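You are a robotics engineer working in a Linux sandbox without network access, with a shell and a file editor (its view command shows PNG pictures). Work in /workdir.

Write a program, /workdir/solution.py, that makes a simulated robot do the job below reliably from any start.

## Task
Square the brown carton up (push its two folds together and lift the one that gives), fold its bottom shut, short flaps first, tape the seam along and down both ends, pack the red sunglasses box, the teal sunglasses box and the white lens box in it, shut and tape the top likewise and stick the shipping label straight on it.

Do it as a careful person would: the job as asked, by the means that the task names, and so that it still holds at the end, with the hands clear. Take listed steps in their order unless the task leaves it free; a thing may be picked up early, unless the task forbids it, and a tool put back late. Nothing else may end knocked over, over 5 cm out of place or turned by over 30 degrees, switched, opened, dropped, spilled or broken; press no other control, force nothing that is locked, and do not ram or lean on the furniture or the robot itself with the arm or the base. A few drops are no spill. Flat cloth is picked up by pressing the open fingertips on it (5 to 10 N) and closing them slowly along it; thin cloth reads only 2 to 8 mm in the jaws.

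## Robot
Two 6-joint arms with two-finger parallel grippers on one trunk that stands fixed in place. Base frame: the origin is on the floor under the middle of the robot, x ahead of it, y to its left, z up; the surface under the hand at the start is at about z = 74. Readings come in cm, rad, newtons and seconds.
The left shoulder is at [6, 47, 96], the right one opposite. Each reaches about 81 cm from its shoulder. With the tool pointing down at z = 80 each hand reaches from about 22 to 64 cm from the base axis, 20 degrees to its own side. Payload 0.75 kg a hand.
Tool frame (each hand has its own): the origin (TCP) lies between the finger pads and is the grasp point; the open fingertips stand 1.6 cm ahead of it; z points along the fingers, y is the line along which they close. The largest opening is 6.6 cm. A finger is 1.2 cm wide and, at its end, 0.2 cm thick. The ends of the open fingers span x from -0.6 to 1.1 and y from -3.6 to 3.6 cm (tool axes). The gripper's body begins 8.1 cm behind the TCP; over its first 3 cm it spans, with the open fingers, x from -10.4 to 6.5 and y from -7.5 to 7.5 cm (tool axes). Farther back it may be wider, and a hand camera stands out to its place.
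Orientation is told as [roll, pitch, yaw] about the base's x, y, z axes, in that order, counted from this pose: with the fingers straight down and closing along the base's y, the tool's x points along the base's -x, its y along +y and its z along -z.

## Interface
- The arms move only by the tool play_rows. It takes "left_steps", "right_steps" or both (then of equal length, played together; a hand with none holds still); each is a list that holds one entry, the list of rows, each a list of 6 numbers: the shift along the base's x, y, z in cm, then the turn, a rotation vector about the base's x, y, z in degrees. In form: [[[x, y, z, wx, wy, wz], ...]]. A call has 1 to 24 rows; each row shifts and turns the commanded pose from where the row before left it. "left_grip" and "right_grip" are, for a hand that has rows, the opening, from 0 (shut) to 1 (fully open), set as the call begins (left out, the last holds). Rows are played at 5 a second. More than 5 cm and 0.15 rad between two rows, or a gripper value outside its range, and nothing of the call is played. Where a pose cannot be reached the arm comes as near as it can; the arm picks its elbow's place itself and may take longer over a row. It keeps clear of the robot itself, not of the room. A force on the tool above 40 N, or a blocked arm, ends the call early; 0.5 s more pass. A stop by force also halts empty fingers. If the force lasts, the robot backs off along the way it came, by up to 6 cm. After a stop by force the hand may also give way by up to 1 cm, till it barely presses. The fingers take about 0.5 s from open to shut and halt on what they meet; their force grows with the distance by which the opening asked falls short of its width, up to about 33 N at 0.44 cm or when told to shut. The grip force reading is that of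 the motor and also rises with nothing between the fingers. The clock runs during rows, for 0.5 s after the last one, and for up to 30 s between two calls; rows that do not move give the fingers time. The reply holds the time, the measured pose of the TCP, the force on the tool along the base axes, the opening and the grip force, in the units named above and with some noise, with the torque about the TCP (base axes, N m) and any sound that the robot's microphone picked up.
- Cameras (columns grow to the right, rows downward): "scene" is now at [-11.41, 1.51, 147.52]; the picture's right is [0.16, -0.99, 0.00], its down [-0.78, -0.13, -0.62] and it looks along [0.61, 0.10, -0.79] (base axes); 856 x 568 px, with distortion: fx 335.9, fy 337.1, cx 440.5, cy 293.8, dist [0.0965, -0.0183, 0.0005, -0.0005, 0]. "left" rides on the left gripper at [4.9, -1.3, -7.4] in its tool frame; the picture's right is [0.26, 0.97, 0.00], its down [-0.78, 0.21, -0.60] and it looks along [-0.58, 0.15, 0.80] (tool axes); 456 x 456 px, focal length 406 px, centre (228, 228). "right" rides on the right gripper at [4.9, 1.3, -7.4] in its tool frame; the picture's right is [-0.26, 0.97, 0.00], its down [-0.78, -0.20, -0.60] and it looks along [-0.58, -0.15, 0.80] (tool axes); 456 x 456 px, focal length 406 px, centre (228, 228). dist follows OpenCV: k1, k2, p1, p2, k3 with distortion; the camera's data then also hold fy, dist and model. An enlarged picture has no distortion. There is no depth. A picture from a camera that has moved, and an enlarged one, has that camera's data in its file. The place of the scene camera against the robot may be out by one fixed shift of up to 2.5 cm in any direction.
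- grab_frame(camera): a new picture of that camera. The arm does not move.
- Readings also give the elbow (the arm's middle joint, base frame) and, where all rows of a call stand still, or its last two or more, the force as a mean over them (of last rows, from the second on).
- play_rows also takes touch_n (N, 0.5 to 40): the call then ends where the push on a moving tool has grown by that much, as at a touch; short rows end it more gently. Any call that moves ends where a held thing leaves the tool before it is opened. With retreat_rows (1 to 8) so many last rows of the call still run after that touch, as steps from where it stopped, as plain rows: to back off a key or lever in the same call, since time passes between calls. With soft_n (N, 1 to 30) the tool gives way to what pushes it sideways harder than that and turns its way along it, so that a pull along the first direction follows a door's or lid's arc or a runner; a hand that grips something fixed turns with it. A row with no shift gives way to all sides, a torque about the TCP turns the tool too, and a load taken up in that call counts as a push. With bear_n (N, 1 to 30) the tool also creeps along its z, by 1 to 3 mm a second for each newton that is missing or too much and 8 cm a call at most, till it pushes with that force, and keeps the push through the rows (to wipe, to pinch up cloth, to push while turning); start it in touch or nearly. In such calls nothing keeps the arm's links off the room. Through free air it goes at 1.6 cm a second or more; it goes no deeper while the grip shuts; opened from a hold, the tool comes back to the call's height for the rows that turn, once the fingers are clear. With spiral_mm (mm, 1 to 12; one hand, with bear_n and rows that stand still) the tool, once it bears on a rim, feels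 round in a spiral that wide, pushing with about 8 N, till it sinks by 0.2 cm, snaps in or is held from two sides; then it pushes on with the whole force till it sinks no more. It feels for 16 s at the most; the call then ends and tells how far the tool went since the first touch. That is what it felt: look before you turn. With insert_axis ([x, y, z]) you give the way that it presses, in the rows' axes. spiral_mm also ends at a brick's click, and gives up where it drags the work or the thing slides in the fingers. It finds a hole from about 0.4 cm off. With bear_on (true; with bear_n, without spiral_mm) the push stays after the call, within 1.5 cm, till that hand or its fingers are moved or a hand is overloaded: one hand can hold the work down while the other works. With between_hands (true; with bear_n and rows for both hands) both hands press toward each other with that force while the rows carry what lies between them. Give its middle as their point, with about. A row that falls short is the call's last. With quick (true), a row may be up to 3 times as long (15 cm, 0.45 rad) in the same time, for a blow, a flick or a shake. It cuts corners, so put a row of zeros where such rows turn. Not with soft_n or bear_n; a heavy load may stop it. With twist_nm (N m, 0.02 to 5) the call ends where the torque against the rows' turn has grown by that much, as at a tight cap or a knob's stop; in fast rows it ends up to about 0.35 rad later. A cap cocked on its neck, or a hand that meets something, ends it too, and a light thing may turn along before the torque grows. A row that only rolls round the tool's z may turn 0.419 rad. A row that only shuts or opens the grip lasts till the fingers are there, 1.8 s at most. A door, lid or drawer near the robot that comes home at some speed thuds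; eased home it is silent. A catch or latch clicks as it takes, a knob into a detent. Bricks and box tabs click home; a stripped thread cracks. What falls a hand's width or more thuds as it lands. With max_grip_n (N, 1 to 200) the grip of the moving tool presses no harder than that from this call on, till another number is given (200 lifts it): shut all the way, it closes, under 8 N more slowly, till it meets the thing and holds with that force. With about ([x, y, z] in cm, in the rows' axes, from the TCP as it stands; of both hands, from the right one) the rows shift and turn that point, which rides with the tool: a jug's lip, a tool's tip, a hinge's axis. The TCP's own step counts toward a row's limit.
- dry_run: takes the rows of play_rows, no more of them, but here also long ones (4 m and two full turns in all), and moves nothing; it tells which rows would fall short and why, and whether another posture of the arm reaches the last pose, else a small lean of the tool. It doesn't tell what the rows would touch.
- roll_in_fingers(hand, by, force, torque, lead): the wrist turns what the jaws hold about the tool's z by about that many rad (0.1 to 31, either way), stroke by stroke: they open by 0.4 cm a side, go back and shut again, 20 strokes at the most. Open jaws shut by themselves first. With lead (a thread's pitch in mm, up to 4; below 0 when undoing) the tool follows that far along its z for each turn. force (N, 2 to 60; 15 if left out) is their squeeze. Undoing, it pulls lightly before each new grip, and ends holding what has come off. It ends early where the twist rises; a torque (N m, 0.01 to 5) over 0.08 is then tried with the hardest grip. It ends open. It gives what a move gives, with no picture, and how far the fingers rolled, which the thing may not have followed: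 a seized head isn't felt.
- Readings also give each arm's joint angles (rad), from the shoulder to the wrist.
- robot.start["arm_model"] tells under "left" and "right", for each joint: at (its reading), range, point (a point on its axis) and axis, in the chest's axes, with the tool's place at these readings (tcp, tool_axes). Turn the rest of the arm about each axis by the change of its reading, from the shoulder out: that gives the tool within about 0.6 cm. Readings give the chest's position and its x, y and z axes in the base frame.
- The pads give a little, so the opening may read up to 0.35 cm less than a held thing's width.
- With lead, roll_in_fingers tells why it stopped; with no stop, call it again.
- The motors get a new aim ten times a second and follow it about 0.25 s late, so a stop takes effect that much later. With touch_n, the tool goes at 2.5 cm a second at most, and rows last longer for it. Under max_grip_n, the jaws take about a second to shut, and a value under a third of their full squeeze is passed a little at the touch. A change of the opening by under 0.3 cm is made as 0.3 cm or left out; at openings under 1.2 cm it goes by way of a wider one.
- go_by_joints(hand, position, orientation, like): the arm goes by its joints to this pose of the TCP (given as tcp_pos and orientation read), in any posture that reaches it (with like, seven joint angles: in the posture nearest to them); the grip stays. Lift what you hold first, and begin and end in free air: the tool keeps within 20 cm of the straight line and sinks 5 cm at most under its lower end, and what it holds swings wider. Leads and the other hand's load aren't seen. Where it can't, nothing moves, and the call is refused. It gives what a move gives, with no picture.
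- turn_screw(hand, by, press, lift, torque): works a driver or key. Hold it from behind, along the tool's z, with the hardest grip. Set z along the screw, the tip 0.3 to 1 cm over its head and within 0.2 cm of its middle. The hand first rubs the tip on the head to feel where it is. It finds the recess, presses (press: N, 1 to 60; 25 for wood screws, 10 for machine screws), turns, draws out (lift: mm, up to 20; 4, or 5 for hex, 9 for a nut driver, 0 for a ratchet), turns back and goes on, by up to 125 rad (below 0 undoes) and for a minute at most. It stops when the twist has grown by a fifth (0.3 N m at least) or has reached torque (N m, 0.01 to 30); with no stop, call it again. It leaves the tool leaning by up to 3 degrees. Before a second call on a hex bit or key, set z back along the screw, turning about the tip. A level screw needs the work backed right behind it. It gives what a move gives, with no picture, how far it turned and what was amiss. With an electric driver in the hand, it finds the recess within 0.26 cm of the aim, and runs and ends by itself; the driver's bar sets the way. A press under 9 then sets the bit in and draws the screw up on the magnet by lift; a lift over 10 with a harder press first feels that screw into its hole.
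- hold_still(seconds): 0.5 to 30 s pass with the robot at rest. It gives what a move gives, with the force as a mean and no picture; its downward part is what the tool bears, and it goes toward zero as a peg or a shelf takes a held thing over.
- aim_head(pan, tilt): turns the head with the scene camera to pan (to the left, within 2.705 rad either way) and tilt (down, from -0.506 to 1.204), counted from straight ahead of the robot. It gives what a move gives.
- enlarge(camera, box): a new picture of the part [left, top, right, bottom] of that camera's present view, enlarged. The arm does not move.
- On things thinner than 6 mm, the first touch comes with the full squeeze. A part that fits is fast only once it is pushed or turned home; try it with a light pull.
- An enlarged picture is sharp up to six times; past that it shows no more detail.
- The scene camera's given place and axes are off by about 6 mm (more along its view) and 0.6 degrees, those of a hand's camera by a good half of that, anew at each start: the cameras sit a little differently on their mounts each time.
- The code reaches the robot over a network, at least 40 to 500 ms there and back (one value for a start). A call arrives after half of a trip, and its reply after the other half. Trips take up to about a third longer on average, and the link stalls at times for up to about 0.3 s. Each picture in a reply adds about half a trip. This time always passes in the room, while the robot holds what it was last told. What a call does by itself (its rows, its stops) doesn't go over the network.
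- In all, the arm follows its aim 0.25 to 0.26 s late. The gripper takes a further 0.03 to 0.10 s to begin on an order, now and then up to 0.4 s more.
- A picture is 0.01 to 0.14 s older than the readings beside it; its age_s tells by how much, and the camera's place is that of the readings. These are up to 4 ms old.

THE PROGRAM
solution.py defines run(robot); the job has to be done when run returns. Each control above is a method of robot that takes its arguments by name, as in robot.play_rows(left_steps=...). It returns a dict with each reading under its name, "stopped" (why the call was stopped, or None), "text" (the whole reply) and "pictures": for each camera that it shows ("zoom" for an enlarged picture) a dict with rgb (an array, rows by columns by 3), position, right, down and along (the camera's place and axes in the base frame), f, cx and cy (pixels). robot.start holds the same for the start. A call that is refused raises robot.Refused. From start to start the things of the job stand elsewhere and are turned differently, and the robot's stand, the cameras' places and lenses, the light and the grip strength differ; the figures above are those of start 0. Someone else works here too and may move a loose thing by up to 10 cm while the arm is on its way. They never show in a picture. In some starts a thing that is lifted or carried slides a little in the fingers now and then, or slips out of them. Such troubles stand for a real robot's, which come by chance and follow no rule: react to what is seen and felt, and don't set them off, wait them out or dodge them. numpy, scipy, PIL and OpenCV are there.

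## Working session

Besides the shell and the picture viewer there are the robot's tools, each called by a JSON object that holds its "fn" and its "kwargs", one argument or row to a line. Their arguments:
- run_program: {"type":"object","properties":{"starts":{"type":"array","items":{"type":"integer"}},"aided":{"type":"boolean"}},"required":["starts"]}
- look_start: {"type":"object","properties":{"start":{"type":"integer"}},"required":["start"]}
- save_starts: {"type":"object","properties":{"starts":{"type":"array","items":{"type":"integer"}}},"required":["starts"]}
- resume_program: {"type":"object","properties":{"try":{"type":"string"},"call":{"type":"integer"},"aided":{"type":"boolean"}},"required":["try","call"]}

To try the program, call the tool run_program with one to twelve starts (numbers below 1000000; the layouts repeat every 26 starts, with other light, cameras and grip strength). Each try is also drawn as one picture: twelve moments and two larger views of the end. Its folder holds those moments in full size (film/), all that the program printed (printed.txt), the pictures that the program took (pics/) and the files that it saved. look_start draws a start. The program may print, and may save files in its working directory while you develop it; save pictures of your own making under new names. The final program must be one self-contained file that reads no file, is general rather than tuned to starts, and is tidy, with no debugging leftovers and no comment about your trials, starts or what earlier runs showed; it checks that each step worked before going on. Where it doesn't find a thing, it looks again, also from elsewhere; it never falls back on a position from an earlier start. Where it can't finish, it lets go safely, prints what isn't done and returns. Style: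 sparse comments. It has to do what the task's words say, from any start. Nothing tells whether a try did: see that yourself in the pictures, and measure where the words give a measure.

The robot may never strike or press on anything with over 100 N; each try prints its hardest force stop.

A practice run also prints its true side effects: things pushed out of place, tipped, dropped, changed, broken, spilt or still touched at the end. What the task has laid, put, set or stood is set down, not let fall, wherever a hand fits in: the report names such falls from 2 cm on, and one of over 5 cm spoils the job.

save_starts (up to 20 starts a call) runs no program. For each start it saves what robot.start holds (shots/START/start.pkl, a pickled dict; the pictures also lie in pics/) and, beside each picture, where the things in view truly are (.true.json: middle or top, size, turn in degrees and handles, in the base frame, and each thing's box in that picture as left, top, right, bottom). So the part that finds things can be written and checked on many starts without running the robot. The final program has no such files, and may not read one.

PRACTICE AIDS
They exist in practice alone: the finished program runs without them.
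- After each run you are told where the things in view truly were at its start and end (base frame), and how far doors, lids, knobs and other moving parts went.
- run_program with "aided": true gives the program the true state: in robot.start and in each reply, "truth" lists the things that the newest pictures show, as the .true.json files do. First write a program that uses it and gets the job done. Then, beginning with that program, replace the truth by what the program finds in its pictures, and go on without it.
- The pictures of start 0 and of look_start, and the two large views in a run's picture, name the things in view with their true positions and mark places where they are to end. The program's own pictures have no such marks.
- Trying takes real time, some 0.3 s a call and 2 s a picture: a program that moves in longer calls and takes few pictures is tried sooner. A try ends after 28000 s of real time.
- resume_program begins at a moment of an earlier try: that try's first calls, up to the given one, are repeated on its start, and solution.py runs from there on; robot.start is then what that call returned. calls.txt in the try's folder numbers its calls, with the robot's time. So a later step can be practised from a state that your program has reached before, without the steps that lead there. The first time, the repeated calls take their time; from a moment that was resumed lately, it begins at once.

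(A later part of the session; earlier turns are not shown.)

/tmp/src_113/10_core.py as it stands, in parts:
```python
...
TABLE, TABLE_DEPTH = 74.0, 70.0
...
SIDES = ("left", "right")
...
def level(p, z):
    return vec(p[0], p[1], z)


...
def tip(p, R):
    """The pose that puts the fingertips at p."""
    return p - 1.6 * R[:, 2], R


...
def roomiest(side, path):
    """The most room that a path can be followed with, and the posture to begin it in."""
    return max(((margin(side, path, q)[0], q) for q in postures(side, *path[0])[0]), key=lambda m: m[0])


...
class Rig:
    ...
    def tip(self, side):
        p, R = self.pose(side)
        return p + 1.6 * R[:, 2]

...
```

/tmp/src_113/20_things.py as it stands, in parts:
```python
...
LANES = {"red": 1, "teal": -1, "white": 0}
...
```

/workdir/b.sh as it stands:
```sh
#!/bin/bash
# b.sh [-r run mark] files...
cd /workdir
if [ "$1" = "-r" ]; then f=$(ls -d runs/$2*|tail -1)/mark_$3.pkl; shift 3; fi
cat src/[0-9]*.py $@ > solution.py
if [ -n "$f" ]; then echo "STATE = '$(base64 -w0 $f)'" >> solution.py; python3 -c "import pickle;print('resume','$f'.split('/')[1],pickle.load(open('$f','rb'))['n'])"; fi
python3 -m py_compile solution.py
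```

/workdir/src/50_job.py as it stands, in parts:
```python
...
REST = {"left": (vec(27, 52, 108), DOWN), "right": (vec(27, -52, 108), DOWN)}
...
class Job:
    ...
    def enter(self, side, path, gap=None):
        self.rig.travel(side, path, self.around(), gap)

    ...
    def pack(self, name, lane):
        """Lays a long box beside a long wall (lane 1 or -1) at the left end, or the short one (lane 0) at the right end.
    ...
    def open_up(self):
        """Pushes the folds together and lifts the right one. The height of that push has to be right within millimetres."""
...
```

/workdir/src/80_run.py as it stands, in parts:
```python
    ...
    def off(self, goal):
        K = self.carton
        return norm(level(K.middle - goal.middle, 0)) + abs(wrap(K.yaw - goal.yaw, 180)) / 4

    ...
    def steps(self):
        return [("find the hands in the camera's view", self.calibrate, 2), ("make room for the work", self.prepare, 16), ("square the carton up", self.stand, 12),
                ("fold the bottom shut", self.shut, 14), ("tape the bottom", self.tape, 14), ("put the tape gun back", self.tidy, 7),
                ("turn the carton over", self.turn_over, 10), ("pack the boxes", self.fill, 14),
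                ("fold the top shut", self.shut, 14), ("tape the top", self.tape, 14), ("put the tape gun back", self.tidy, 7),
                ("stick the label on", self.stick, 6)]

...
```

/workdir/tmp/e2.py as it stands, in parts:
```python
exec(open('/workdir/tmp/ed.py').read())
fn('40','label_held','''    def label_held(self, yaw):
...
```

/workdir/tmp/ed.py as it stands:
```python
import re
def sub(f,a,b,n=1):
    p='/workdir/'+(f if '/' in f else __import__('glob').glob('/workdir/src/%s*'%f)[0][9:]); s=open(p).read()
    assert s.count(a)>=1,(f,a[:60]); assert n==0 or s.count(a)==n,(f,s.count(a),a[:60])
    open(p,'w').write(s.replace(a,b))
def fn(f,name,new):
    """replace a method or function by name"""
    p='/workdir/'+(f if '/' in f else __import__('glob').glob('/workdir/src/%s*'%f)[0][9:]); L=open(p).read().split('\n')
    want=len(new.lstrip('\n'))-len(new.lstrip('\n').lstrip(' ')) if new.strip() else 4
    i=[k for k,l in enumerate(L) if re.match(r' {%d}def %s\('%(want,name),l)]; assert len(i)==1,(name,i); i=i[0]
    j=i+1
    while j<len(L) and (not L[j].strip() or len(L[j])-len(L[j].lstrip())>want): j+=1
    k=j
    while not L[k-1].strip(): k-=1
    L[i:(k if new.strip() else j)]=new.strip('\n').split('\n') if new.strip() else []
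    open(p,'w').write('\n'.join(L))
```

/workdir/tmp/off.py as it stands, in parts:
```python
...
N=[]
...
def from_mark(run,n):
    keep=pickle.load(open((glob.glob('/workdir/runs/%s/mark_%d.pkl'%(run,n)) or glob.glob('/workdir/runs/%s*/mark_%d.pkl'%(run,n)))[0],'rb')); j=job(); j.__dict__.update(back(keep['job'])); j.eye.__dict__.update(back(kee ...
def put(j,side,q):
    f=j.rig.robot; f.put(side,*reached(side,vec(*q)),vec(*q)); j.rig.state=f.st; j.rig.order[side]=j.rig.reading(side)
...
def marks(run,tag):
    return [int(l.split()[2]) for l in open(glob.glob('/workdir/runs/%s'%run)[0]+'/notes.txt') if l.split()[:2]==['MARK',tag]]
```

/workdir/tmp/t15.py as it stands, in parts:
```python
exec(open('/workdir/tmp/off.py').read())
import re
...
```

```bash
cd /workdir; python3 - <<'E'
exec(open('/workdir/tmp/ed.py').read())
sub('80','''self.prepare, 16), ("square the carton up", self.stand, 12),
                ("fold the bottom shut", self.shut, 14), ("tape the bottom", self.tape, 14), ("put the tape gun back", self.tidy, 7),
''','''self.prepare, 16),
                ("square the carton up", self.stand, 12), ("fold the bottom shut", self.shut, 14),
                ("tape the bottom", self.tape, 14), ("put the tape gun back", self.tidy, 7),
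''')
E
cat > tmp/t16.py <<'E'
exec(open('/workdir/tmp/off.py').read())
run='113_start85'
for k,name in ((1,'red'),(2,'teal'),(3,'white')):
    j=from_mark(run,marks(run,'fill')[k]); j.carton=j.packing_place
    for s in SIDES: put(j,s,roomiest(s,[REST[s]])[1])
    j.take=lambda *a:None; N.clear()
    j.pack(name,LANES[name]); print(name,N)
j=from_mark(run,marks(run,'stand')[0]); j.approach=lambda paths,gap:[j.enter(s,p,gap) for s,p in paths.items()]
for s in SIDES: put(j,s,roomiest(s,[REST[s]])[1])
j.rig.touch=lambda s,d:level(j.rig.tip(s),TABLE); j.eye.calibrate=lambda *a:None
N.clear(); j.open_up(); print(N[:4])
E
python3 tmp/t16.py; ./b.sh dev/log.py
```

```text
red [('plan', 'left', 2.0), ('sink', 0, -0.5999999999821313), ('sink', 0, -0.5797409637375353), ('set down', array([ 1. ,  0. , -2.1]))]
teal [('plan', 'left', 1.92), ('sink', 0, -0.5999999999850729), ('sink', 0, -0.5797409637397237), ('set down', array([ 1. , -0. , -2.1]))]
white [('plan', 'left', 1.35), ('sink', 0, -0.5433341329165415), ('sink', 0, -0.596119603555465), ('set down', array([ 0.9,  0. , -2.1]))]
      hop left [ 4. -4. 91. -0. 95. 13.] [  4.  -4.  91. 142. -37.  -3.]
[('plan', 'left', 2.0), ('push', 0.1, 0.0, 5.7), ('push', 0.33, 0.0, 5.7), ('push', 0.33, 0.0, 5.7)]
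```

{"fn": "run_program", "kwargs": {
  "starts": [96,97,98,99,100,101,102,103,104,105,106,107]
}}

```text
start 96: the program ran to its end; ended at 2491 s after 1252 calls; force stops 0; side effects: none; picture: runs/114_start96/film.png
truly, at the start (base frame, cm): red sunglasses box middle [43.3, 16.5, 76.1], turned -25.0 degrees; brown carton inside top [42.9, -7.4, 82.8], turned -85.0 degrees; teal sunglasses box middle [38.1, 29.9, 76.1], turned -2.0 degrees; white lens box middle [59.2, 15.9, 76.0], turned -102.0 degrees; shipping label middle [58.2, 35.2, 81.5], turned -52.0 degrees; brown carton left bottom flap middle [38.1, -4.2, 74.9], turned to 0.0 degrees (shut 90.0, open 0.0); brown carton front bottom flap middle [38.0, -7.8, 74.2], turned to 0.0 degrees (shut 90.0, open 0.0); brown carton left wall middle [47.1, -3.5, 74.9], turned to 2.0 degrees (shut 90.0, open 0.0); brown carton back bottom flap middle [39.3, -24.7, 75.2], turned to 0.0 degrees (shut 90.0, open 0.0); label feeder middle [60.2, 36.8, 77.7], turned -52.0 degrees; brown carton back wall middle [48.7, -24.0, 75.2], turned to 178.0 degrees (shut 90.0, open 0.0); brown carton left top flap middle [56.0, -2.8, 74.9], turned to 0.0 degrees (shut 90.0, open 0.0); brown carton front top flap middle [56.7, -6.3, 74.2], turned to 0.0 degrees (shut 90.0, open 0.0)
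truly, at the end (base frame, cm): brown carton middle [42.3, -7.8, 79.2], turned -37.0 degrees; shipping label middle [35.2, -16.6, 84.5], turned -126.0 degrees; red tape gun middle [47.7, -43.1, 76.9], turned 25.0 degrees; brown carton back top flap middle [34.6, -18.3, 84.3], turned to 90.1 degrees (shut 90.0, open 0.0); brown carton back wall middle [32.0, -21.8, 79.2], turned to 90.6 degrees (shut 90.0, open 0.0); brown carton right top flap middle [43.4, -19.5, 83.9], turned to 89.9 degrees (shut 90.0, open 0.0)
truly, parts that move: brown carton left bottom flap turns from 90 (shut) to 0 (open) degrees: 0 at the start, -14.2 to 127.6 on the way, 89.7 at the end; brown carton front bottom flap turns from 90 (shut) to 0 (open) degrees: 0 at the start, -0.2 to 90.3 on the way, 90 at the end; brown carton left wall turns from 90 (shut) to 0 (open) degrees: 2 at the start, 2 to 132 on the way, 89.4 at the end; brown carton back bottom flap turns from 90 (shut) to 0 (open) degrees: 0 at the start, -14.9 to 90.3 on the way, 90 at the end; brown carton back wall turns from 90 (shut) to 0 (open) degrees: 178 at the start, 48 to 178 on the way, 90.6 at the end; brown carton left top flap turns from 90 (shut) to 0 (open) degrees: 0 at the start, -2.7 to 124.4 on the way, 89.9 at the end; brown carton front top flap turns from 90 (shut) to 0 (open) degrees: 0 at the start, -6 to 90.3 on the way, 90.2 at the end; brown carton back top flap turns from 90 (shut) to 0 (open) degrees: 0 at the start, -3.7 to 90.3 on the way, 90.1 at the end
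stick: the label isn't in the hand
UNDONE [] cpu 118

start 97: the program ran to its end; ended at 2449 s after 1144 calls; force stops 0; side effects: none; picture: runs/114_start97/film.png
truly, at the start (base frame, cm): brown carton middle [36.4, -13.6, 74.2], turned -73.0 degrees; red sunglasses box middle [36.2, 12.4, 76.1], turned -2.0 degrees; brown carton inside top [32.2, -14.9, 82.8], turned -73.0 degrees; teal sunglasses box middle [35.3, 30.5, 76.1], turned 33.0 degrees; white lens box middle [54.2, 7.5, 76.0], turned 90.0 degrees; shipping label middle [50.5, 27.0, 81.5], turned -66.0 degrees; label feeder middle [52.9, 28.1, 77.7], turned -66.0 degrees; brown carton left bottom flap middle [26.8, -12.9, 74.9], turned to 0.0 degrees (shut 90.0, open 0.0); brown carton left wall middle [35.4, -10.3, 74.9], turned to 2.0 degrees (shut 90.0, open 0.0); brown carton front bottom flap middle [27.5, -16.4, 74.2], turned to 0.0 degrees (shut 90.0, open 0.0); brown carton left top flap middle [44.0, -7.6, 74.9], turned to 0.0 degrees (shut 90.0, open 0.0); brown carton front top flap middle [45.4, -10.9, 74.2], turned to 0.0 degrees (shut 90.0, open 0.0); brown carton back bottom flap middle [32.4, -32.6, 75.2], turned to 0.0 degrees (shut 90.0, open 0.0); brown carton back wall middle [41.4, -29.9, 75.2], turned to 178.0 degrees (shut 90.0, open 0.0); brown carton back top flap middle [50.4, -27.1, 75.2], turned to 0.0 degrees (shut 90.0, open 0.0)
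truly, at the end (base frame, cm): brown carton middle [42.8, -7.9, 79.2], turned -36.0 degrees; teal sunglasses box middle [31.7, -16.7, 76.8], turned -33.0 degrees; shipping label middle [35.5, -17.6, 84.5], turned -124.0 degrees; brown carton back top flap middle [35.2, -18.5, 84.3], turned to 90.0 degrees (shut 90.0, open 0.0); brown carton back wall middle [32.7, -22.0, 79.2], turned to 90.4 degrees (shut 90.0, open 0.0); red tape gun middle [53.6, -54.2, 76.9], turned 25.0 degrees; brown carton right top flap middle [44.1, -19.6, 83.9], turned to 89.9 degrees (shut 90.0, open 0.0)
truly, parts that move: brown carton left bottom flap turns from 90 (shut) to 0 (open) degrees: 0 at the start, -13.8 to 127 on the way, 89.7 at the end; brown carton left wall turns from 90 (shut) to 0 (open) degrees: 2 at the start, 2 to 130.4 on the way, 89.6 at the end; brown carton front bottom flap turns from 90 (shut) to 0 (open) degrees: 0 at the start, -0.5 to 90.3 on the way, 90 at the end; brown carton left top flap turns from 90 (shut) to 0 (open) degrees: 0 at the start, -2.6 to 124.8 on the way, 89.9 at the end; brown carton front top flap turns from 90 (shut) to 0 (open) degrees: 0 at the start, -4.9 to 90.3 on the way, 90.2 at the end; brown carton back bottom flap turns from 90 (shut) to 0 (open) degrees: 0 at the start, -11.1 to 90.3 on the way, 90 at the end; brown carton back wall turns from 90 (shut) to 0 (open) degrees: 178 at the start, 49.6 to 178 on the way, 90.4 at the end; brown carton back top flap turns from 90 (shut) to 0 (open) degrees: 0 at the start, -1.2 to 90.3 on the way, 90 at the end
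prepare: the red box isn't where it was
UNDONE [] cpu 108

start 98: the program ran to its end; ended at 2198 s after 1135 calls; force stops 0; side effects: none; picture: runs/114_start98/film.png
truly, at the start (base frame, cm): brown carton middle [44.0, -11.6, 74.2], turned -74.0 degrees; red sunglasses box middle [47.1, 9.5, 76.1], turned -2.0 degrees; brown carton inside top [39.8, -12.8, 82.8], turned -74.0 degrees; teal sunglasses box middle [46.3, 25.6, 76.1], turned 49.0 degrees; white lens box middle [33.0, 27.0, 76.0], turned 5.0 degrees; shipping label middle [60.1, 25.3, 81.5], turned -72.0 degrees; brown carton left bottom flap middle [34.4, -10.7, 74.9], turned to 0.0 degrees (shut 90.0, open 0.0); label feeder middle [62.6, 26.1, 77.7], turned -72.0 degrees; brown carton front bottom flap middle [35.0, -14.2, 74.2], turned to 0.0 degrees (shut 90.0, open 0.0); brown carton left wall middle [43.0, -8.2, 74.9], turned to 2.0 degrees (shut 90.0, open 0.0); brown carton left top flap middle [51.7, -5.7, 74.9], turned to 0.0 degrees (shut 90.0, open 0.0); brown carton front top flap middle [53.0, -8.9, 74.2], turned to 0.0 degrees (shut 90.0, open 0.0); brown carton back bottom flap middle [39.8, -30.5, 75.2], turned to 0.0 degrees (shut 90.0, open 0.0); brown carton back wall middle [48.8, -27.9, 75.2], turned to 178.0 degrees (shut 90.0, open 0.0)
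truly, at the end (base frame, cm): brown carton middle [43.7, -6.1, 79.2], turned -43.0 degrees; shipping label middle [34.7, -14.7, 84.5], turned -133.0 degrees; red tape gun middle [45.9, -54.7, 76.9], turned 19.0 degrees; brown carton back top flap middle [34.9, -15.8, 84.3], turned to 90.1 degrees (shut 90.0, open 0.0); brown carton back wall middle [32.0, -18.9, 79.2], turned to 90.5 degrees (shut 90.0, open 0.0); brown carton right top flap middle [43.6, -17.9, 83.9], turned to 89.9 degrees (shut 90.0, open 0.0)
truly, parts that move: brown carton left bottom flap turns from 90 (shut) to 0 (open) degrees: 0 at the start, -13.6 to 127.2 on the way, 89.7 at the end; brown carton front bottom flap turns from 90 (shut) to 0 (open) degrees: 0 at the start, -1.5 to 90.3 on the way, 90 at the end; brown carton left wall turns from 90 (shut) to 0 (open) degrees: 2 at the start, 2 to 131.2 on the way, 89.5 at the end; brown carton left top flap turns from 90 (shut) to 0 (open) degrees: 0 at the start, -3.2 to 124.6 on the way, 89.9 at the end; brown carton front top flap turns from 90 (shut) to 0 (open) degrees: 0 at the start, -5.7 to 90.3 on the way, 90.2 at the end; brown carton back bottom flap turns from 90 (shut) to 0 (open) degrees: 0 at the start, -17.8 to 90.3 on the way, 90 at the end; brown carton back wall turns from 90 (shut) to 0 (open) degrees: 178 at the start, 48.8 to 178 on the way, 90.5 at the end; brown carton back top flap turns from 90 (shut) to 0 (open) degrees: 0 at the start, -2.1 to 90.3 on the way, 90.1 at the end
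tape: the roller has left the top
UNDONE [] cpu 95

start 99: the program ran to its end; ended at 2377 s after 1251 calls; force stops 0; side effects: none; picture: runs/114_start99/film.png
truly, at the start (base frame, cm): brown carton middle [49.2, -23.3, 74.2], turned -92.0 degrees; red sunglasses box middle [47.3, -5.1, 76.1], turned -3.0 degrees; brown carton inside top [44.8, -23.2, 82.8], turned -92.0 degrees; teal sunglasses box middle [48.7, 14.2, 76.1], turned -151.0 degrees; white lens box middle [54.6, 2.9, 76.0], turned -1.0 degrees; shipping label middle [62.5, 13.4, 81.5], turned -88.0 degrees; brown carton front bottom flap middle [39.9, -23.1, 74.2], turned to 0.0 degrees (shut 90.0, open 0.0); brown carton left bottom flap middle [40.3, -19.6, 74.9], turned to 0.0 degrees (shut 90.0, open 0.0); brown carton left wall middle [49.3, -19.8, 74.9], turned to 2.0 degrees (shut 90.0, open 0.0); brown carton back bottom flap middle [39.4, -40.0, 75.2], turned to 0.0 degrees (shut 90.0, open 0.0); brown carton back wall middle [48.8, -40.3, 75.2], turned to 178.0 degrees (shut 90.0, open 0.0); brown carton left top flap middle [58.3, -20.0, 74.9], turned to 0.0 degrees (shut 90.0, open 0.0); brown carton front top flap middle [58.6, -23.6, 74.2], turned to 0.0 degrees (shut 90.0, open 0.0); brown carton back top flap middle [58.2, -40.5, 75.2], turned to 0.0 degrees (shut 90.0, open 0.0); carton leaflet middle [77.7, -18.4, 87.3], turned -99.0 degrees
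truly, at the end (base frame, cm): brown carton middle [48.7, -5.7, 79.2], turned -42.0 degrees; shipping label middle [39.8, -14.7, 84.5], turned -128.0 degrees; brown carton back wall middle [37.2, -18.8, 79.2], turned to 90.5 degrees (shut 90.0, open 0.0); brown carton back top flap middle [40.1, -15.5, 84.3], turned to 90.0 degrees (shut 90.0, open 0.0)
truly, parts that move: brown carton front bottom flap turns from 90 (shut) to 0 (open) degrees: 0 at the start, 0 to 90.3 on the way, 90 at the end; brown carton left bottom flap turns from 90 (shut) to 0 (open) degrees: 0 at the start, -13.9 to 126.5 on the way, 89.7 at the end; brown carton left wall turns from 90 (shut) to 0 (open) degrees: 2 at the start, 2 to 132.2 on the way, 89.5 at the end; brown carton back bottom flap turns from 90 (shut) to 0 (open) degrees: 0 at the start, -12.4 to 90.3 on the way, 90 at the end; brown carton back wall turns from 90 (shut) to 0 (open) degrees: 178 at the start, 47.8 to 178 on the way, 90.5 at the end; brown carton left top flap turns from 90 (shut) to 0 (open) degrees: 0 at the start, -3.8 to 124.6 on the way, 89.9 at the end; brown carton front top flap turns from 90 (shut) to 0 (open) degrees: 0 at the start, -5.8 to 90.3 on the way, 90.2 at the end; brown carton back top flap turns from 90 (shut) to 0 (open) degrees: 0 at the start, -2.5 to 90.3 on the way, 90 at the end
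tape: stopped in row 4 (right hand): the held thing left the tool; the commanded pose is now the measured one
UNDONE [] cpu 131

start 100: the program ran to its end; ended at 2647 s after 1137 calls; force stops 0; side effects: none; picture: runs/114_start100/film.png
truly, at the start (base frame, cm): brown carton middle [32.7, -15.1, 74.2], turned -69.0 degrees; red sunglasses box middle [36.8, 10.7, 76.1], turned -18.0 degrees; brown carton inside top [28.6, -16.7, 82.8], turned -69.0 degrees; teal sunglasses box middle [42.0, 25.7, 76.1], turned 149.0 degrees; white lens box middle [54.1, -0.4, 76.0], turned -12.0 degrees; shipping label middle [57.0, 18.9, 81.5], turned -71.0 degrees; brown carton left wall middle [31.5, -11.8, 74.9], turned to 2.0 degrees (shut 90.0, open 0.0); brown carton left bottom flap middle [23.1, -15.0, 74.9], turned to 0.0 degrees (shut 90.0, open 0.0); brown carton left top flap middle [39.9, -8.6, 74.9], turned to 0.0 degrees (shut 90.0, open 0.0); brown carton front bottom flap middle [24.0, -18.4, 74.2], turned to 0.0 degrees (shut 90.0, open 0.0); brown carton front top flap middle [41.5, -11.8, 74.2], turned to 0.0 degrees (shut 90.0, open 0.0); brown carton back wall middle [38.8, -31.0, 75.2], turned to 178.0 degrees (shut 90.0, open 0.0); brown carton back bottom flap middle [30.0, -34.3, 75.2], turned to 0.0 degrees (shut 90.0, open 0.0); brown carton back top flap middle [47.5, -27.7, 75.2], turned to 0.0 degrees (shut 90.0, open 0.0); label feeder middle [59.4, 19.7, 77.7], turned -71.0 degrees
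truly, at the end (base frame, cm): brown carton middle [42.6, -6.8, 79.2], turned -38.0 degrees; shipping label middle [34.7, -16.5, 84.5], turned -129.0 degrees; red tape gun middle [43.6, -57.9, 76.9], turned 4.0 degrees; brown carton back top flap middle [34.8, -17.2, 84.3], turned to 90.1 degrees (shut 90.0, open 0.0); brown carton back wall middle [32.1, -20.6, 79.2], turned to 90.4 degrees (shut 90.0, open 0.0); brown carton right top flap middle [43.6, -18.5, 83.9], turned to 89.9 degrees (shut 90.0, open 0.0)
truly, parts that move: brown carton left wall turns from 90 (shut) to 0 (open) degrees: 2 at the start, 2 to 130.3 on the way, 89.6 at the end; brown carton left bottom flap turns from 90 (shut) to 0 (open) degrees: 0 at the start, -14.2 to 126.6 on the way, 89.7 at the end; brown carton left top flap turns from 90 (shut) to 0 (open) degrees: 0 at the start, -3.1 to 124.6 on the way, 89.9 at the end; brown carton front bottom flap turns from 90 (shut) to 0 (open) degrees: 0 at the start, -5.2 to 90.3 on the way, 90 at the end; brown carton front top flap turns from 90 (shut) to 0 (open) degrees: 0 at the start, -4.5 to 90.3 on the way, 90.2 at the end; brown carton back wall turns from 90 (shut) to 0 (open) degrees: 178 at the start, 49.7 to 178 on the way, 90.4 at the end; brown carton back bottom flap turns from 90 (shut) to 0 (open) degrees: 0 at the start, -29.8 to 90.3 on the way, 90 at the end; brown carton back top flap turns from 90 (shut) to 0 (open) degrees: 0 at the start, -1.9 to 90.3 on the way, 90.1 at the end
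stick: the label isn't in the hand
stick: the label isn't to be seen
UNDONE [] cpu 93

start 101: the program ran to its end; ended at 2276 s after 1243 calls; force stops 0; side effects: none; picture: runs/114_start101/film.png
truly, at the start (base frame, cm): brown carton middle [39.9, -15.5, 74.2], turned -62.0 degrees; red sunglasses box middle [37.3, 9.1, 76.1], turned 1.0 degrees; brown carton inside top [36.0, -17.6, 82.8], turned -62.0 degrees; teal sunglasses box middle [37.7, 20.9, 76.1], turned -173.0 degrees; white lens box middle [55.9, 12.9, 76.0], turned -172.0 degrees; shipping label middle [68.7, 14.3, 81.5], turned -121.0 degrees; brown carton left bottom flap middle [30.3, -16.6, 74.9], turned to 0.0 degrees (shut 90.0, open 0.0); brown carton left wall middle [38.3, -12.4, 74.9], turned to 2.0 degrees (shut 90.0, open 0.0); brown carton front bottom flap middle [31.6, -19.9, 74.2], turned to 0.0 degrees (shut 90.0, open 0.0); brown carton left top flap middle [46.3, -8.2, 74.9], turned to 0.0 degrees (shut 90.0, open 0.0); brown carton front top flap middle [48.2, -11.2, 74.2], turned to 0.0 degrees (shut 90.0, open 0.0); brown carton back bottom flap middle [39.5, -34.9, 75.2], turned to 0.0 degrees (shut 90.0, open 0.0); brown carton back wall middle [47.8, -30.6, 75.2], turned to 178.0 degrees (shut 90.0, open 0.0); brown carton back top flap middle [56.1, -26.2, 75.2], turned to 0.0 degrees (shut 90.0, open 0.0)
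truly, at the end (base frame, cm): brown carton middle [42.5, -6.5, 79.2], turned -33.0 degrees; shipping label middle [68.7, 14.3, 81.5], turned -121.0 degrees; brown carton back wall middle [33.0, -21.0, 79.2], turned to 90.1 degrees (shut 90.0, open 0.0); brown carton back top flap middle [35.4, -17.4, 84.3], turned to 90.1 degrees (shut 90.0, open 0.0); brown carton right top flap middle [44.4, -18.0, 83.9], turned to 90.0 degrees (shut 90.0, open 0.0)
truly, parts that move: brown carton left bottom flap turns from 90 (shut) to 0 (open) degrees: 0 at the start, -14.3 to 126.4 on the way, 89.7 at the end; brown carton left wall turns from 90 (shut) to 0 (open) degrees: 2 at the start, 2 to 127.4 on the way, 89.9 at the end; brown carton front bottom flap turns from 90 (shut) to 0 (open) degrees: 0 at the start, -2.9 to 90.3 on the way, 90 at the end; brown carton left top flap turns from 90 (shut) to 0 (open) degrees: 0 at the start, -4.1 to 124.6 on the way, 90 at the end; brown carton front top flap turns from 90 (shut) to 0 (open) degrees: 0 at the start, -6 to 90.3 on the way, 90.3 at the end; brown carton back bottom flap turns from 90 (shut) to 0 (open) degrees: 0 at the start, -27 to 90.3 on the way, 90 at the end; brown carton back wall turns from 90 (shut) to 0 (open) degrees: 178 at the start, 52.6 to 178 on the way, 90.1 at the end; brown carton back top flap turns from 90 (shut) to 0 (open) degrees: 0 at the start, -4.7 to 90.3 on the way, 90.1 at the end
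stick: the label isn't to be seen
stick: the label isn't to be seen
stick: the label isn't to be seen
stick: the label isn't to be seen
stick: the label isn't to be seen
stick: the label isn't to be seen
UNDONE ["stick the label on (it doesn't come right)"] cpu 102

start 102: the program ran to its end; ended at 2425 s after 1273 calls; force stops 0; side effects: none; picture: runs/114_start102/film.png
truly, at the start (base frame, cm): brown carton middle [35.9, -17.1, 74.2], turned -94.0 degrees; red sunglasses box middle [33.4, 4.5, 76.1], turned -2.0 degrees; brown carton inside top [31.5, -16.8, 82.8], turned -94.0 degrees; teal sunglasses box middle [36.7, 11.7, 76.1], turned 179.0 degrees; white lens box middle [57.2, -6.6, 76.0], turned -115.0 degrees; shipping label middle [55.9, 14.0, 81.5], turned -90.0 degrees; brown carton back top flap middle [44.2, -34.6, 75.2], turned to 0.0 degrees (shut 90.0, open 0.0); brown carton back wall middle [34.8, -34.0, 75.2], turned to 178.0 degrees (shut 90.0, open 0.0); brown carton front top flap middle [45.3, -17.7, 74.2], turned to 0.0 degrees (shut 90.0, open 0.0); brown carton left top flap middle [45.1, -14.1, 74.9], turned to 0.0 degrees (shut 90.0, open 0.0); brown carton left wall middle [36.1, -13.6, 74.9], turned to 2.0 degrees (shut 90.0, open 0.0); brown carton back bottom flap middle [25.5, -33.4, 75.2], turned to 0.0 degrees (shut 90.0, open 0.0); brown carton front bottom flap middle [26.6, -16.5, 74.2], turned to 0.0 degrees (shut 90.0, open 0.0); brown carton left bottom flap middle [27.2, -13.0, 74.9], turned to 0.0 degrees (shut 90.0, open 0.0); red tape gun middle [42.3, -57.1, 76.9], turned 10.0 degrees; carton leaflet middle [77.3, -24.5, 87.3], turned -90.0 degrees
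truly, at the end (base frame, cm): brown carton middle [44.1, -6.8, 79.2], turned -44.0 degrees; shipping label middle [34.9, -15.3, 84.5], turned -134.0 degrees; red tape gun middle [41.6, -57.4, 76.9], turned 8.0 degrees; brown carton back top flap middle [35.0, -16.2, 84.3], turned to 90.1 degrees (shut 90.0, open 0.0); brown carton back wall middle [32.0, -19.3, 79.2], turned to 90.4 degrees (shut 90.0, open 0.0); brown carton right top flap middle [43.7, -18.5, 83.9], turned to 89.9 degrees (shut 90.0, open 0.0)
truly, parts that move: brown carton back top flap turns from 90 (shut) to 0 (open) degrees: 0 at the start, -4.3 to 90.3 on the way, 90.1 at the end; brown carton back wall turns from 90 (shut) to 0 (open) degrees: 178 at the start, 51 to 178 on the way, 90.4 at the end; brown carton front top flap turns from 90 (shut) to 0 (open) degrees: 0 at the start, -3.1 to 90.3 on the way, 90.2 at the end; brown carton left top flap turns from 90 (shut) to 0 (open) degrees: 0 at the start, -2.5 to 124.6 on the way, 89.9 at the end; brown carton left wall turns from 90 (shut) to 0 (open) degrees: 2 at the start, 2 to 129 on the way, 89.6 at the end; brown carton back bottom flap turns from 90 (shut) to 0 (open) degrees: 0 at the start, -15.7 to 90.3 on the way, 90 at the end; brown carton front bottom flap turns from 90 (shut) to 0 (open) degrees: 0 at the start, -1.5 to 90.3 on the way, 90 at the end; brown carton left bottom flap turns from 90 (shut) to 0 (open) degrees: 0 at the start, -14.3 to 126.7 on the way, 89.7 at the end
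tape: the seam runs out of reach
tape: stopped in row 5 (right hand): the held thing left the tool; the commanded pose is now the measured one
tape: stopped in row 16 (right hand): the held thing left the tool; the commanded pose is now the measured one
UNDONE [] cpu 114

start 103: the program ran to its end; ended at 304 s after 218 calls; force stops 0; side effects: none; picture: runs/114_start103/film.png
truly, at the start (base frame, cm): red sunglasses box middle [37.5, 14.4, 76.1], turned -4.0 degrees; brown carton inside top [37.7, -11.0, 82.8], turned -71.0 degrees; teal sunglasses box middle [43.6, 32.4, 76.1], turned -134.0 degrees; white lens box middle [58.4, 13.3, 76.0], turned 109.0 degrees; shipping label middle [63.4, 28.1, 81.5], turned -77.0 degrees; brown carton left bottom flap middle [32.3, -9.1, 74.9], turned to 0.0 degrees (shut 90.0, open 0.0); brown carton front bottom flap middle [33.1, -12.6, 74.2], turned to 0.0 degrees (shut 90.0, open 0.0); brown carton left wall middle [40.8, -6.2, 74.9], turned to 2.0 degrees (shut 90.0, open 0.0); brown carton left top flap middle [49.4, -3.4, 74.9], turned to 0.0 degrees (shut 90.0, open 0.0); brown carton front top flap middle [50.9, -6.6, 74.2], turned to 0.0 degrees (shut 90.0, open 0.0); brown carton back bottom flap middle [38.5, -28.7, 75.2], turned to 0.0 degrees (shut 90.0, open 0.0); brown carton back wall middle [47.4, -25.7, 75.2], turned to 178.0 degrees (shut 90.0, open 0.0); brown carton back top flap middle [56.3, -22.6, 75.2], turned to 0.0 degrees (shut 90.0, open 0.0); label feeder middle [66.0, 28.7, 77.7], turned -77.0 degrees
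truly, at the end (base frame, cm): brown carton middle [42.0, -9.6, 74.2], turned -71.0 degrees; red sunglasses box middle [37.5, 14.4, 76.1], turned -4.0 degrees; brown carton inside top [37.7, -11.0, 82.8], turned -71.0 degrees; teal sunglasses box middle [43.6, 32.4, 76.1], turned -134.0 degrees; white lens box middle [58.4, 13.3, 76.0], turned 109.0 degrees; shipping label middle [63.4, 28.1, 81.5], turned -77.0 degrees; red tape gun middle [47.4, -47.6, 76.9], turned 10.0 degrees; brown carton back bottom flap middle [38.5, -28.7, 75.2], turned to 0.0 degrees (shut 90.0, open 0.0)
truly, parts that move: brown carton left bottom flap turns from 90 (shut) to 0 (open) degrees: 0 at the start, 0 to 0 on the way, 0 at the end; brown carton front bottom flap turns from 90 (shut) to 0 (open) degrees: 0 at the start, 0 to 0 on the way, 0 at the end; brown carton left wall turns from 90 (shut) to 0 (open) degrees: 2 at the start, 2 to 2 on the way, 2 at the end; brown carton left top flap turns from 90 (shut) to 0 (open) degrees: 0 at the start, 0 to 0 on the way, 0 at the end; brown carton front top flap turns from 90 (shut) to 0 (open) degrees: 0 at the start, 0 to 0 on the way, 0 at the end; brown carton back bottom flap turns from 90 (shut) to 0 (open) degrees: 0 at the start, 0 to 0 on the way, 0 at the end; brown carton back wall turns from 90 (shut) to 0 (open) degrees: 178 at the start, 178 to 178 on the way, 178 at the end; brown carton back top flap turns from 90 (shut) to 0 (open) degrees: 0 at the start, 0 to 0 on the way, 0 at the end
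prepare: the label isn't to be seen
prepare: the label isn't to be seen
prepare: the label isn't to be seen
prepare: the label isn't to be seen
prepare: the label isn't to be seen
prepare: the label isn't to be seen
prepare: the label isn't to be seen
UNDONE ["make room for the work (the label isn't to be seen)", 'square the carton up', 'fold the bottom shut', 'tape the bottom', 'put the tape gun back', 'turn the carton over', 'pack the boxes', 'fold the top shut', 'tape the top', 'stick the label on'] cpu 16

start 104: the program ran to its end; ended at 6439 s after 3401 calls; force stops 0; side effects: none; picture: runs/114_start104/film.png
truly, at the start (base frame, cm): brown carton middle [41.3, -1.8, 74.2], turned -74.0 degrees; red sunglasses box middle [32.8, 24.5, 76.1], turned -107.0 degrees; brown carton inside top [37.0, -3.0, 82.8], turned -74.0 degrees; teal sunglasses box middle [43.3, 33.3, 76.1], turned 93.0 degrees; white lens box middle [50.0, 18.2, 76.0], turned 160.0 degrees; shipping label middle [62.6, 30.6, 81.5], turned -75.0 degrees; brown carton left bottom flap middle [31.7, -0.9, 74.9], turned to 0.0 degrees (shut 90.0, open 0.0); brown carton front bottom flap middle [32.3, -4.4, 74.2], turned to 0.0 degrees (shut 90.0, open 0.0); brown carton left wall middle [40.3, 1.6, 74.9], turned to 2.0 degrees (shut 90.0, open 0.0); brown carton back bottom flap middle [37.0, -20.7, 75.2], turned to 0.0 degrees (shut 90.0, open 0.0); brown carton left top flap middle [48.9, 4.1, 74.9], turned to 0.0 degrees (shut 90.0, open 0.0); brown carton front top flap middle [50.3, 0.8, 74.2], turned to 0.0 degrees (shut 90.0, open 0.0); brown carton back wall middle [46.0, -18.1, 75.2], turned to 178.0 degrees (shut 90.0, open 0.0); brown carton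 back top flap middle [55.0, -15.5, 75.2], turned to 0.0 degrees (shut 90.0, open 0.0); label feeder middle [65.1, 31.3, 77.7], turned -75.0 degrees
truly, at the end (base frame, cm): brown carton middle [44.9, -6.2, 79.2], turned -36.0 degrees; red sunglasses box middle [39.7, -7.5, 76.8], turned 143.0 degrees; brown carton inside top [39.8, -13.1, 74.8], turned -36.0 degrees; teal sunglasses box middle [33.6, -15.2, 76.8], turned 147.0 degrees; white lens box middle [46.1, -18.7, 76.7], turned 143.0 degrees; shipping label middle [62.6, 30.6, 81.5], turned -75.0 degrees; red tape gun middle [47.0, -37.6, 76.9], turned -9.0 degrees; brown carton back wall middle [34.4, -20.0, 79.2], turned to 89.3 degrees (shut 90.0, open 0.0); brown carton back top flap middle [37.0, -16.5, 84.3], turned to 90.1 degrees (shut 90.0, open 0.0)
truly, parts that move: brown carton left bottom flap turns from 90 (shut) to 0 (open) degrees: 0 at the start, -14 to 127.3 on the way, 89.7 at the end; brown carton front bottom flap turns from 90 (shut) to 0 (open) degrees: 0 at the start, -0.2 to 90.3 on the way, 90 at the end; brown carton left wall turns from 90 (shut) to 0 (open) degrees: 2 at the start, 2 to 131.1 on the way, 90.7 at the end; brown carton back bottom flap turns from 90 (shut) to 0 (open) degrees: 0 at the start, -12.2 to 90.3 on the way, 90 at the end; brown carton left top flap turns from 90 (shut) to 0 (open) degrees: 0 at the start, -2.5 to 124.6 on the way, 90 at the end; brown carton front top flap turns from 90 (shut) to 0 (open) degrees: 0 at the start, -4.6 to 90.3 on the way, 90.3 at the end; brown carton back wall turns from 90 (shut) to 0 (open) degrees: 178 at the start, 48.9 to 178 on the way, 89.3 at the end; brown carton back top flap turns from 90 (shut) to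 0 (open) degrees: 0 at the start, -3.2 to 90.3 on the way, 90.1 at the end
tape: the roller has left the top
UNDONE ['tape down both ends', "tape the top (it doesn't come right)", 'put the tape gun back', 'stick the label on'] cpu 300

start 105: the program ran to its end; ended at 2462 s after 1247 calls; force stops 1, the hardest at 41 N; side effects: none; picture: runs/114_start105/film.png
truly, at the start (base frame, cm): brown carton middle [34.7, -12.3, 74.2], turned -76.0 degrees; red sunglasses box middle [41.1, 8.3, 76.1], turned 13.0 degrees; brown carton inside top [30.4, -13.4, 82.8], turned -76.0 degrees; teal sunglasses box middle [43.6, 19.9, 76.1], turned 9.0 degrees; white lens box middle [59.5, 5.6, 76.0], turned -164.0 degrees; shipping label middle [58.3, 22.5, 81.5], turned -93.0 degrees; brown carton left wall middle [33.9, -8.9, 74.9], turned to 2.0 degrees (shut 90.0, open 0.0); brown carton left bottom flap middle [25.1, -11.1, 74.9], turned to 0.0 degrees (shut 90.0, open 0.0); brown carton left top flap middle [42.6, -6.7, 74.9], turned to 0.0 degrees (shut 90.0, open 0.0); brown carton front bottom flap middle [25.6, -14.6, 74.2], turned to 0.0 degrees (shut 90.0, open 0.0); brown carton front top flap middle [43.8, -10.0, 74.2], turned to 0.0 degrees (shut 90.0, open 0.0); brown carton back wall middle [39.0, -28.8, 75.2], turned to 178.0 degrees (shut 90.0, open 0.0); brown carton back bottom flap middle [29.9, -31.1, 75.2], turned to 0.0 degrees (shut 90.0, open 0.0); brown carton back top flap middle [48.0, -26.4, 75.2], turned to 0.0 degrees (shut 90.0, open 0.0); label feeder middle [60.9, 22.3, 77.7], turned -93.0 degrees
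truly, at the end (base frame, cm): brown carton middle [41.9, -7.6, 79.2], turned -37.0 degrees; teal sunglasses box middle [30.8, -16.2, 76.8], turned -36.0 degrees; shipping label middle [33.8, -17.4, 84.5], turned -125.0 degrees; red tape gun middle [46.3, -53.3, 76.9], turned 10.0 degrees; brown carton back top flap middle [34.1, -18.2, 84.3], turned to 90.1 degrees (shut 90.0, open 0.0); brown carton back wall middle [31.6, -21.6, 79.2], turned to 90.4 degrees (shut 90.0, open 0.0); brown carton right top flap middle [43.0, -19.4, 83.9], turned to 89.9 degrees (shut 90.0, open 0.0)
truly, parts that move: brown carton left wall turns from 90 (shut) to 0 (open) degrees: 2 at the start, 2 to 131.3 on the way, 89.6 at the end; brown carton left bottom flap turns from 90 (shut) to 0 (open) degrees: 0 at the start, -10.7 to 127 on the way, 89.7 at the end; brown carton left top flap turns from 90 (shut) to 0 (open) degrees: 0 at the start, -3.8 to 124.5 on the way, 89.9 at the end; brown carton front bottom flap turns from 90 (shut) to 0 (open) degrees: 0 at the start, -0.5 to 90.3 on the way, 90 at the end; brown carton front top flap turns from 90 (shut) to 0 (open) degrees: 0 at the start, -7.8 to 90.3 on the way, 90.2 at the end; brown carton back wall turns from 90 (shut) to 0 (open) degrees: 178 at the start, 48.7 to 178 on the way, 90.4 at the end; brown carton back bottom flap turns from 90 (shut) to 0 (open) degrees: 0 at the start, -11.2 to 90.3 on the way, 90 at the end; brown carton back top flap turns from 90 (shut) to 0 (open) degrees: 0 at the start, -6.1 to 90.3 on the way, 90.1 at the end
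fill: stopped in row 2 (left hand): the force on the tool passed its limit at 41 N (the readings are from after the stop); the commanded pose is now the measured one
UNDONE [] cpu 106

start 106: the program ran to its end; ended at 4218 s after 2075 calls; force stops 0; side effects: none; picture: runs/114_start106/film.png
truly, at the start (base frame, cm): red sunglasses box middle [45.2, 10.1, 76.1], turned 15.0 degrees; brown carton inside top [47.2, -18.4, 82.8], turned -101.0 degrees; teal sunglasses box middle [38.7, 22.9, 76.1], turned 147.0 degrees; white lens box middle [49.7, -1.1, 76.0], turned 169.0 degrees; shipping label middle [64.7, 10.0, 81.5], turned -74.0 degrees; brown carton front bottom flap middle [42.4, -17.5, 74.2], turned to 0.0 degrees (shut 90.0, open 0.0); brown carton left bottom flap middle [43.4, -14.1, 74.9], turned to 0.0 degrees (shut 90.0, open 0.0); brown carton back bottom flap middle [39.2, -34.2, 75.2], turned to 0.0 degrees (shut 90.0, open 0.0); brown carton left wall middle [52.2, -15.8, 74.9], turned to 2.0 degrees (shut 90.0, open 0.0); brown carton right bottom flap middle [38.9, -37.7, 74.5], turned to -0.0 degrees (shut 90.0, open 0.0); brown carton back wall middle [48.4, -35.9, 75.2], turned to 178.0 degrees (shut 90.0, open 0.0); brown carton left top flap middle [61.1, -17.5, 74.9], turned to 0.0 degrees (shut 90.0, open 0.0); brown carton front top flap middle [60.8, -21.0, 74.2], turned to 0.0 degrees (shut 90.0, open 0.0); brown carton back top flap middle [57.6, -37.7, 75.2], turned to 0.0 degrees (shut 90.0, open 0.0); label feeder middle [67.2, 10.7, 77.7], turned -74.0 degrees
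truly, at the end (base frame, cm): brown carton middle [43.7, -8.4, 79.2], turned -36.0 degrees; shipping label middle [36.2, -17.9, 84.5], turned -126.0 degrees; red tape gun middle [47.2, -55.4, 76.9], turned 8.0 degrees; brown carton back wall middle [33.2, -22.3, 79.2], turned to 89.5 degrees (shut 90.0, open 0.0); brown carton back top flap middle [35.8, -18.8, 84.3], turned to 90.1 degrees (shut 90.0, open 0.0); brown carton right top flap middle [44.8, -19.9, 83.9], turned to 89.9 degrees (shut 90.0, open 0.0)
truly, parts that move: brown carton front bottom flap turns from 90 (shut) to 0 (open) degrees: 0 at the start, -1.5 to 90.3 on the way, 90 at the end; brown carton left bottom flap turns from 90 (shut) to 0 (open) degrees: 0 at the start, -14 to 128.4 on the way, 89.7 at the end; brown carton back bottom flap turns from 90 (shut) to 0 (open) degrees: 0 at the start, -13.8 to 90.3 on the way, 90 at the end; brown carton left wall turns from 90 (shut) to 0 (open) degrees: 2 at the start, 2 to 132.5 on the way, 90.5 at the end; brown carton right bottom flap turns from 90 (shut) to 0 (open) degrees: -0 at the start, -5.5 to 131 on the way, 89.7 at the end; brown carton back wall turns from 90 (shut) to 0 (open) degrees: 178 at the start, 47.5 to 178 on the way, 89.5 at the end; brown carton left top flap turns from 90 (shut) to 0 (open) degrees: 0 at the start, -3.6 to 124.6 on the way, 89.9 at the end; brown carton front top flap turns from 90 (shut) to 0 (open) degrees: 0 at the start, -7 to 90.3 on the way, 90.2 at the end
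tape: the roller has left the top
UNDONE [] cpu 172

start 107: the program ran to its end; ended at 2357 s after 1086 calls; force stops 0; side effects: none; picture: runs/114_start107/film.png
truly, at the start (base frame, cm): brown carton middle [36.1, -19.7, 74.2], turned -96.0 degrees; red sunglasses box middle [41.6, 1.4, 76.1], turned -11.0 degrees; brown carton inside top [31.7, -19.2, 82.8], turned -96.0 degrees; teal sunglasses box middle [32.8, 22.2, 76.1], turned 84.0 degrees; white lens box middle [60.5, -5.2, 76.0], turned 81.0 degrees; shipping label middle [50.1, 18.3, 81.5], turned -101.0 degrees; brown carton left wall middle [36.5, -16.2, 74.9], turned to 2.0 degrees (shut 90.0, open 0.0); brown carton left top flap middle [45.4, -17.2, 74.9], turned to 0.0 degrees (shut 90.0, open 0.0); brown carton front top flap middle [45.4, -20.7, 74.2], turned to 0.0 degrees (shut 90.0, open 0.0); brown carton left bottom flap middle [27.6, -15.2, 74.9], turned to 0.0 degrees (shut 90.0, open 0.0); brown carton front bottom flap middle [26.8, -18.6, 74.2], turned to 0.0 degrees (shut 90.0, open 0.0); brown carton back wall middle [34.2, -36.6, 75.2], turned to 178.0 degrees (shut 90.0, open 0.0); brown carton back top flap middle [43.6, -37.6, 75.2], turned to 0.0 degrees (shut 90.0, open 0.0); brown carton back bottom flap middle [24.9, -35.5, 75.2], turned to 0.0 degrees (shut 90.0, open 0.0); label feeder middle [52.7, 17.8, 77.7], turned -101.0 degrees; carton leaflet middle [76.3, -23.7, 87.3], turned -88.0 degrees
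truly, at the end (base frame, cm): brown carton middle [42.0, -7.0, 79.2], turned -40.0 degrees; shipping label middle [34.1, -12.5, 84.5], turned -128.0 degrees; red tape gun middle [48.7, -55.0, 76.9], turned 0.0 degrees; brown carton back top flap middle [33.7, -17.0, 84.3], turned to 90.0 degrees (shut 90.0, open 0.0); brown carton back wall middle [31.0, -20.4, 79.2], turned to 90.5 degrees (shut 90.0, open 0.0); brown carton right top flap middle [42.5, -18.7, 83.9], turned to 89.9 degrees (shut 90.0, open 0.0)
truly, parts that move: brown carton left wall turns from 90 (shut) to 0 (open) degrees: 2 at the start, 2 to 130.2 on the way, 89.5 at the end; brown carton left top flap turns from 90 (shut) to 0 (open) degrees: 0 at the start, -4.1 to 124.6 on the way, 89.9 at the end; brown carton front top flap turns from 90 (shut) to 0 (open) degrees: 0 at the start, -5 to 90.3 on the way, 90.2 at the end; brown carton left bottom flap turns from 90 (shut) to 0 (open) degrees: 0 at the start, -15.7 to 126.8 on the way, 89.7 at the end; brown carton front bottom flap turns from 90 (shut) to 0 (open) degrees: 0 at the start, -1.5 to 90.3 on the way, 90 at the end; brown carton back wall turns from 90 (shut) to 0 (open) degrees: 178 at the start, 49.8 to 178 on the way, 90.5 at the end; brown carton back top flap turns from 90 (shut) to 0 (open) degrees: 0 at the start, -0.8 to 90.3 on the way, 90 at the end; brown carton back bottom flap turns from 90 (shut) to 0 (open) degrees: 0 at the start, -24.3 to 90.3 on the way, 90 at the end
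stick: the label isn't in the hand
UNDONE [] cpu 99
```

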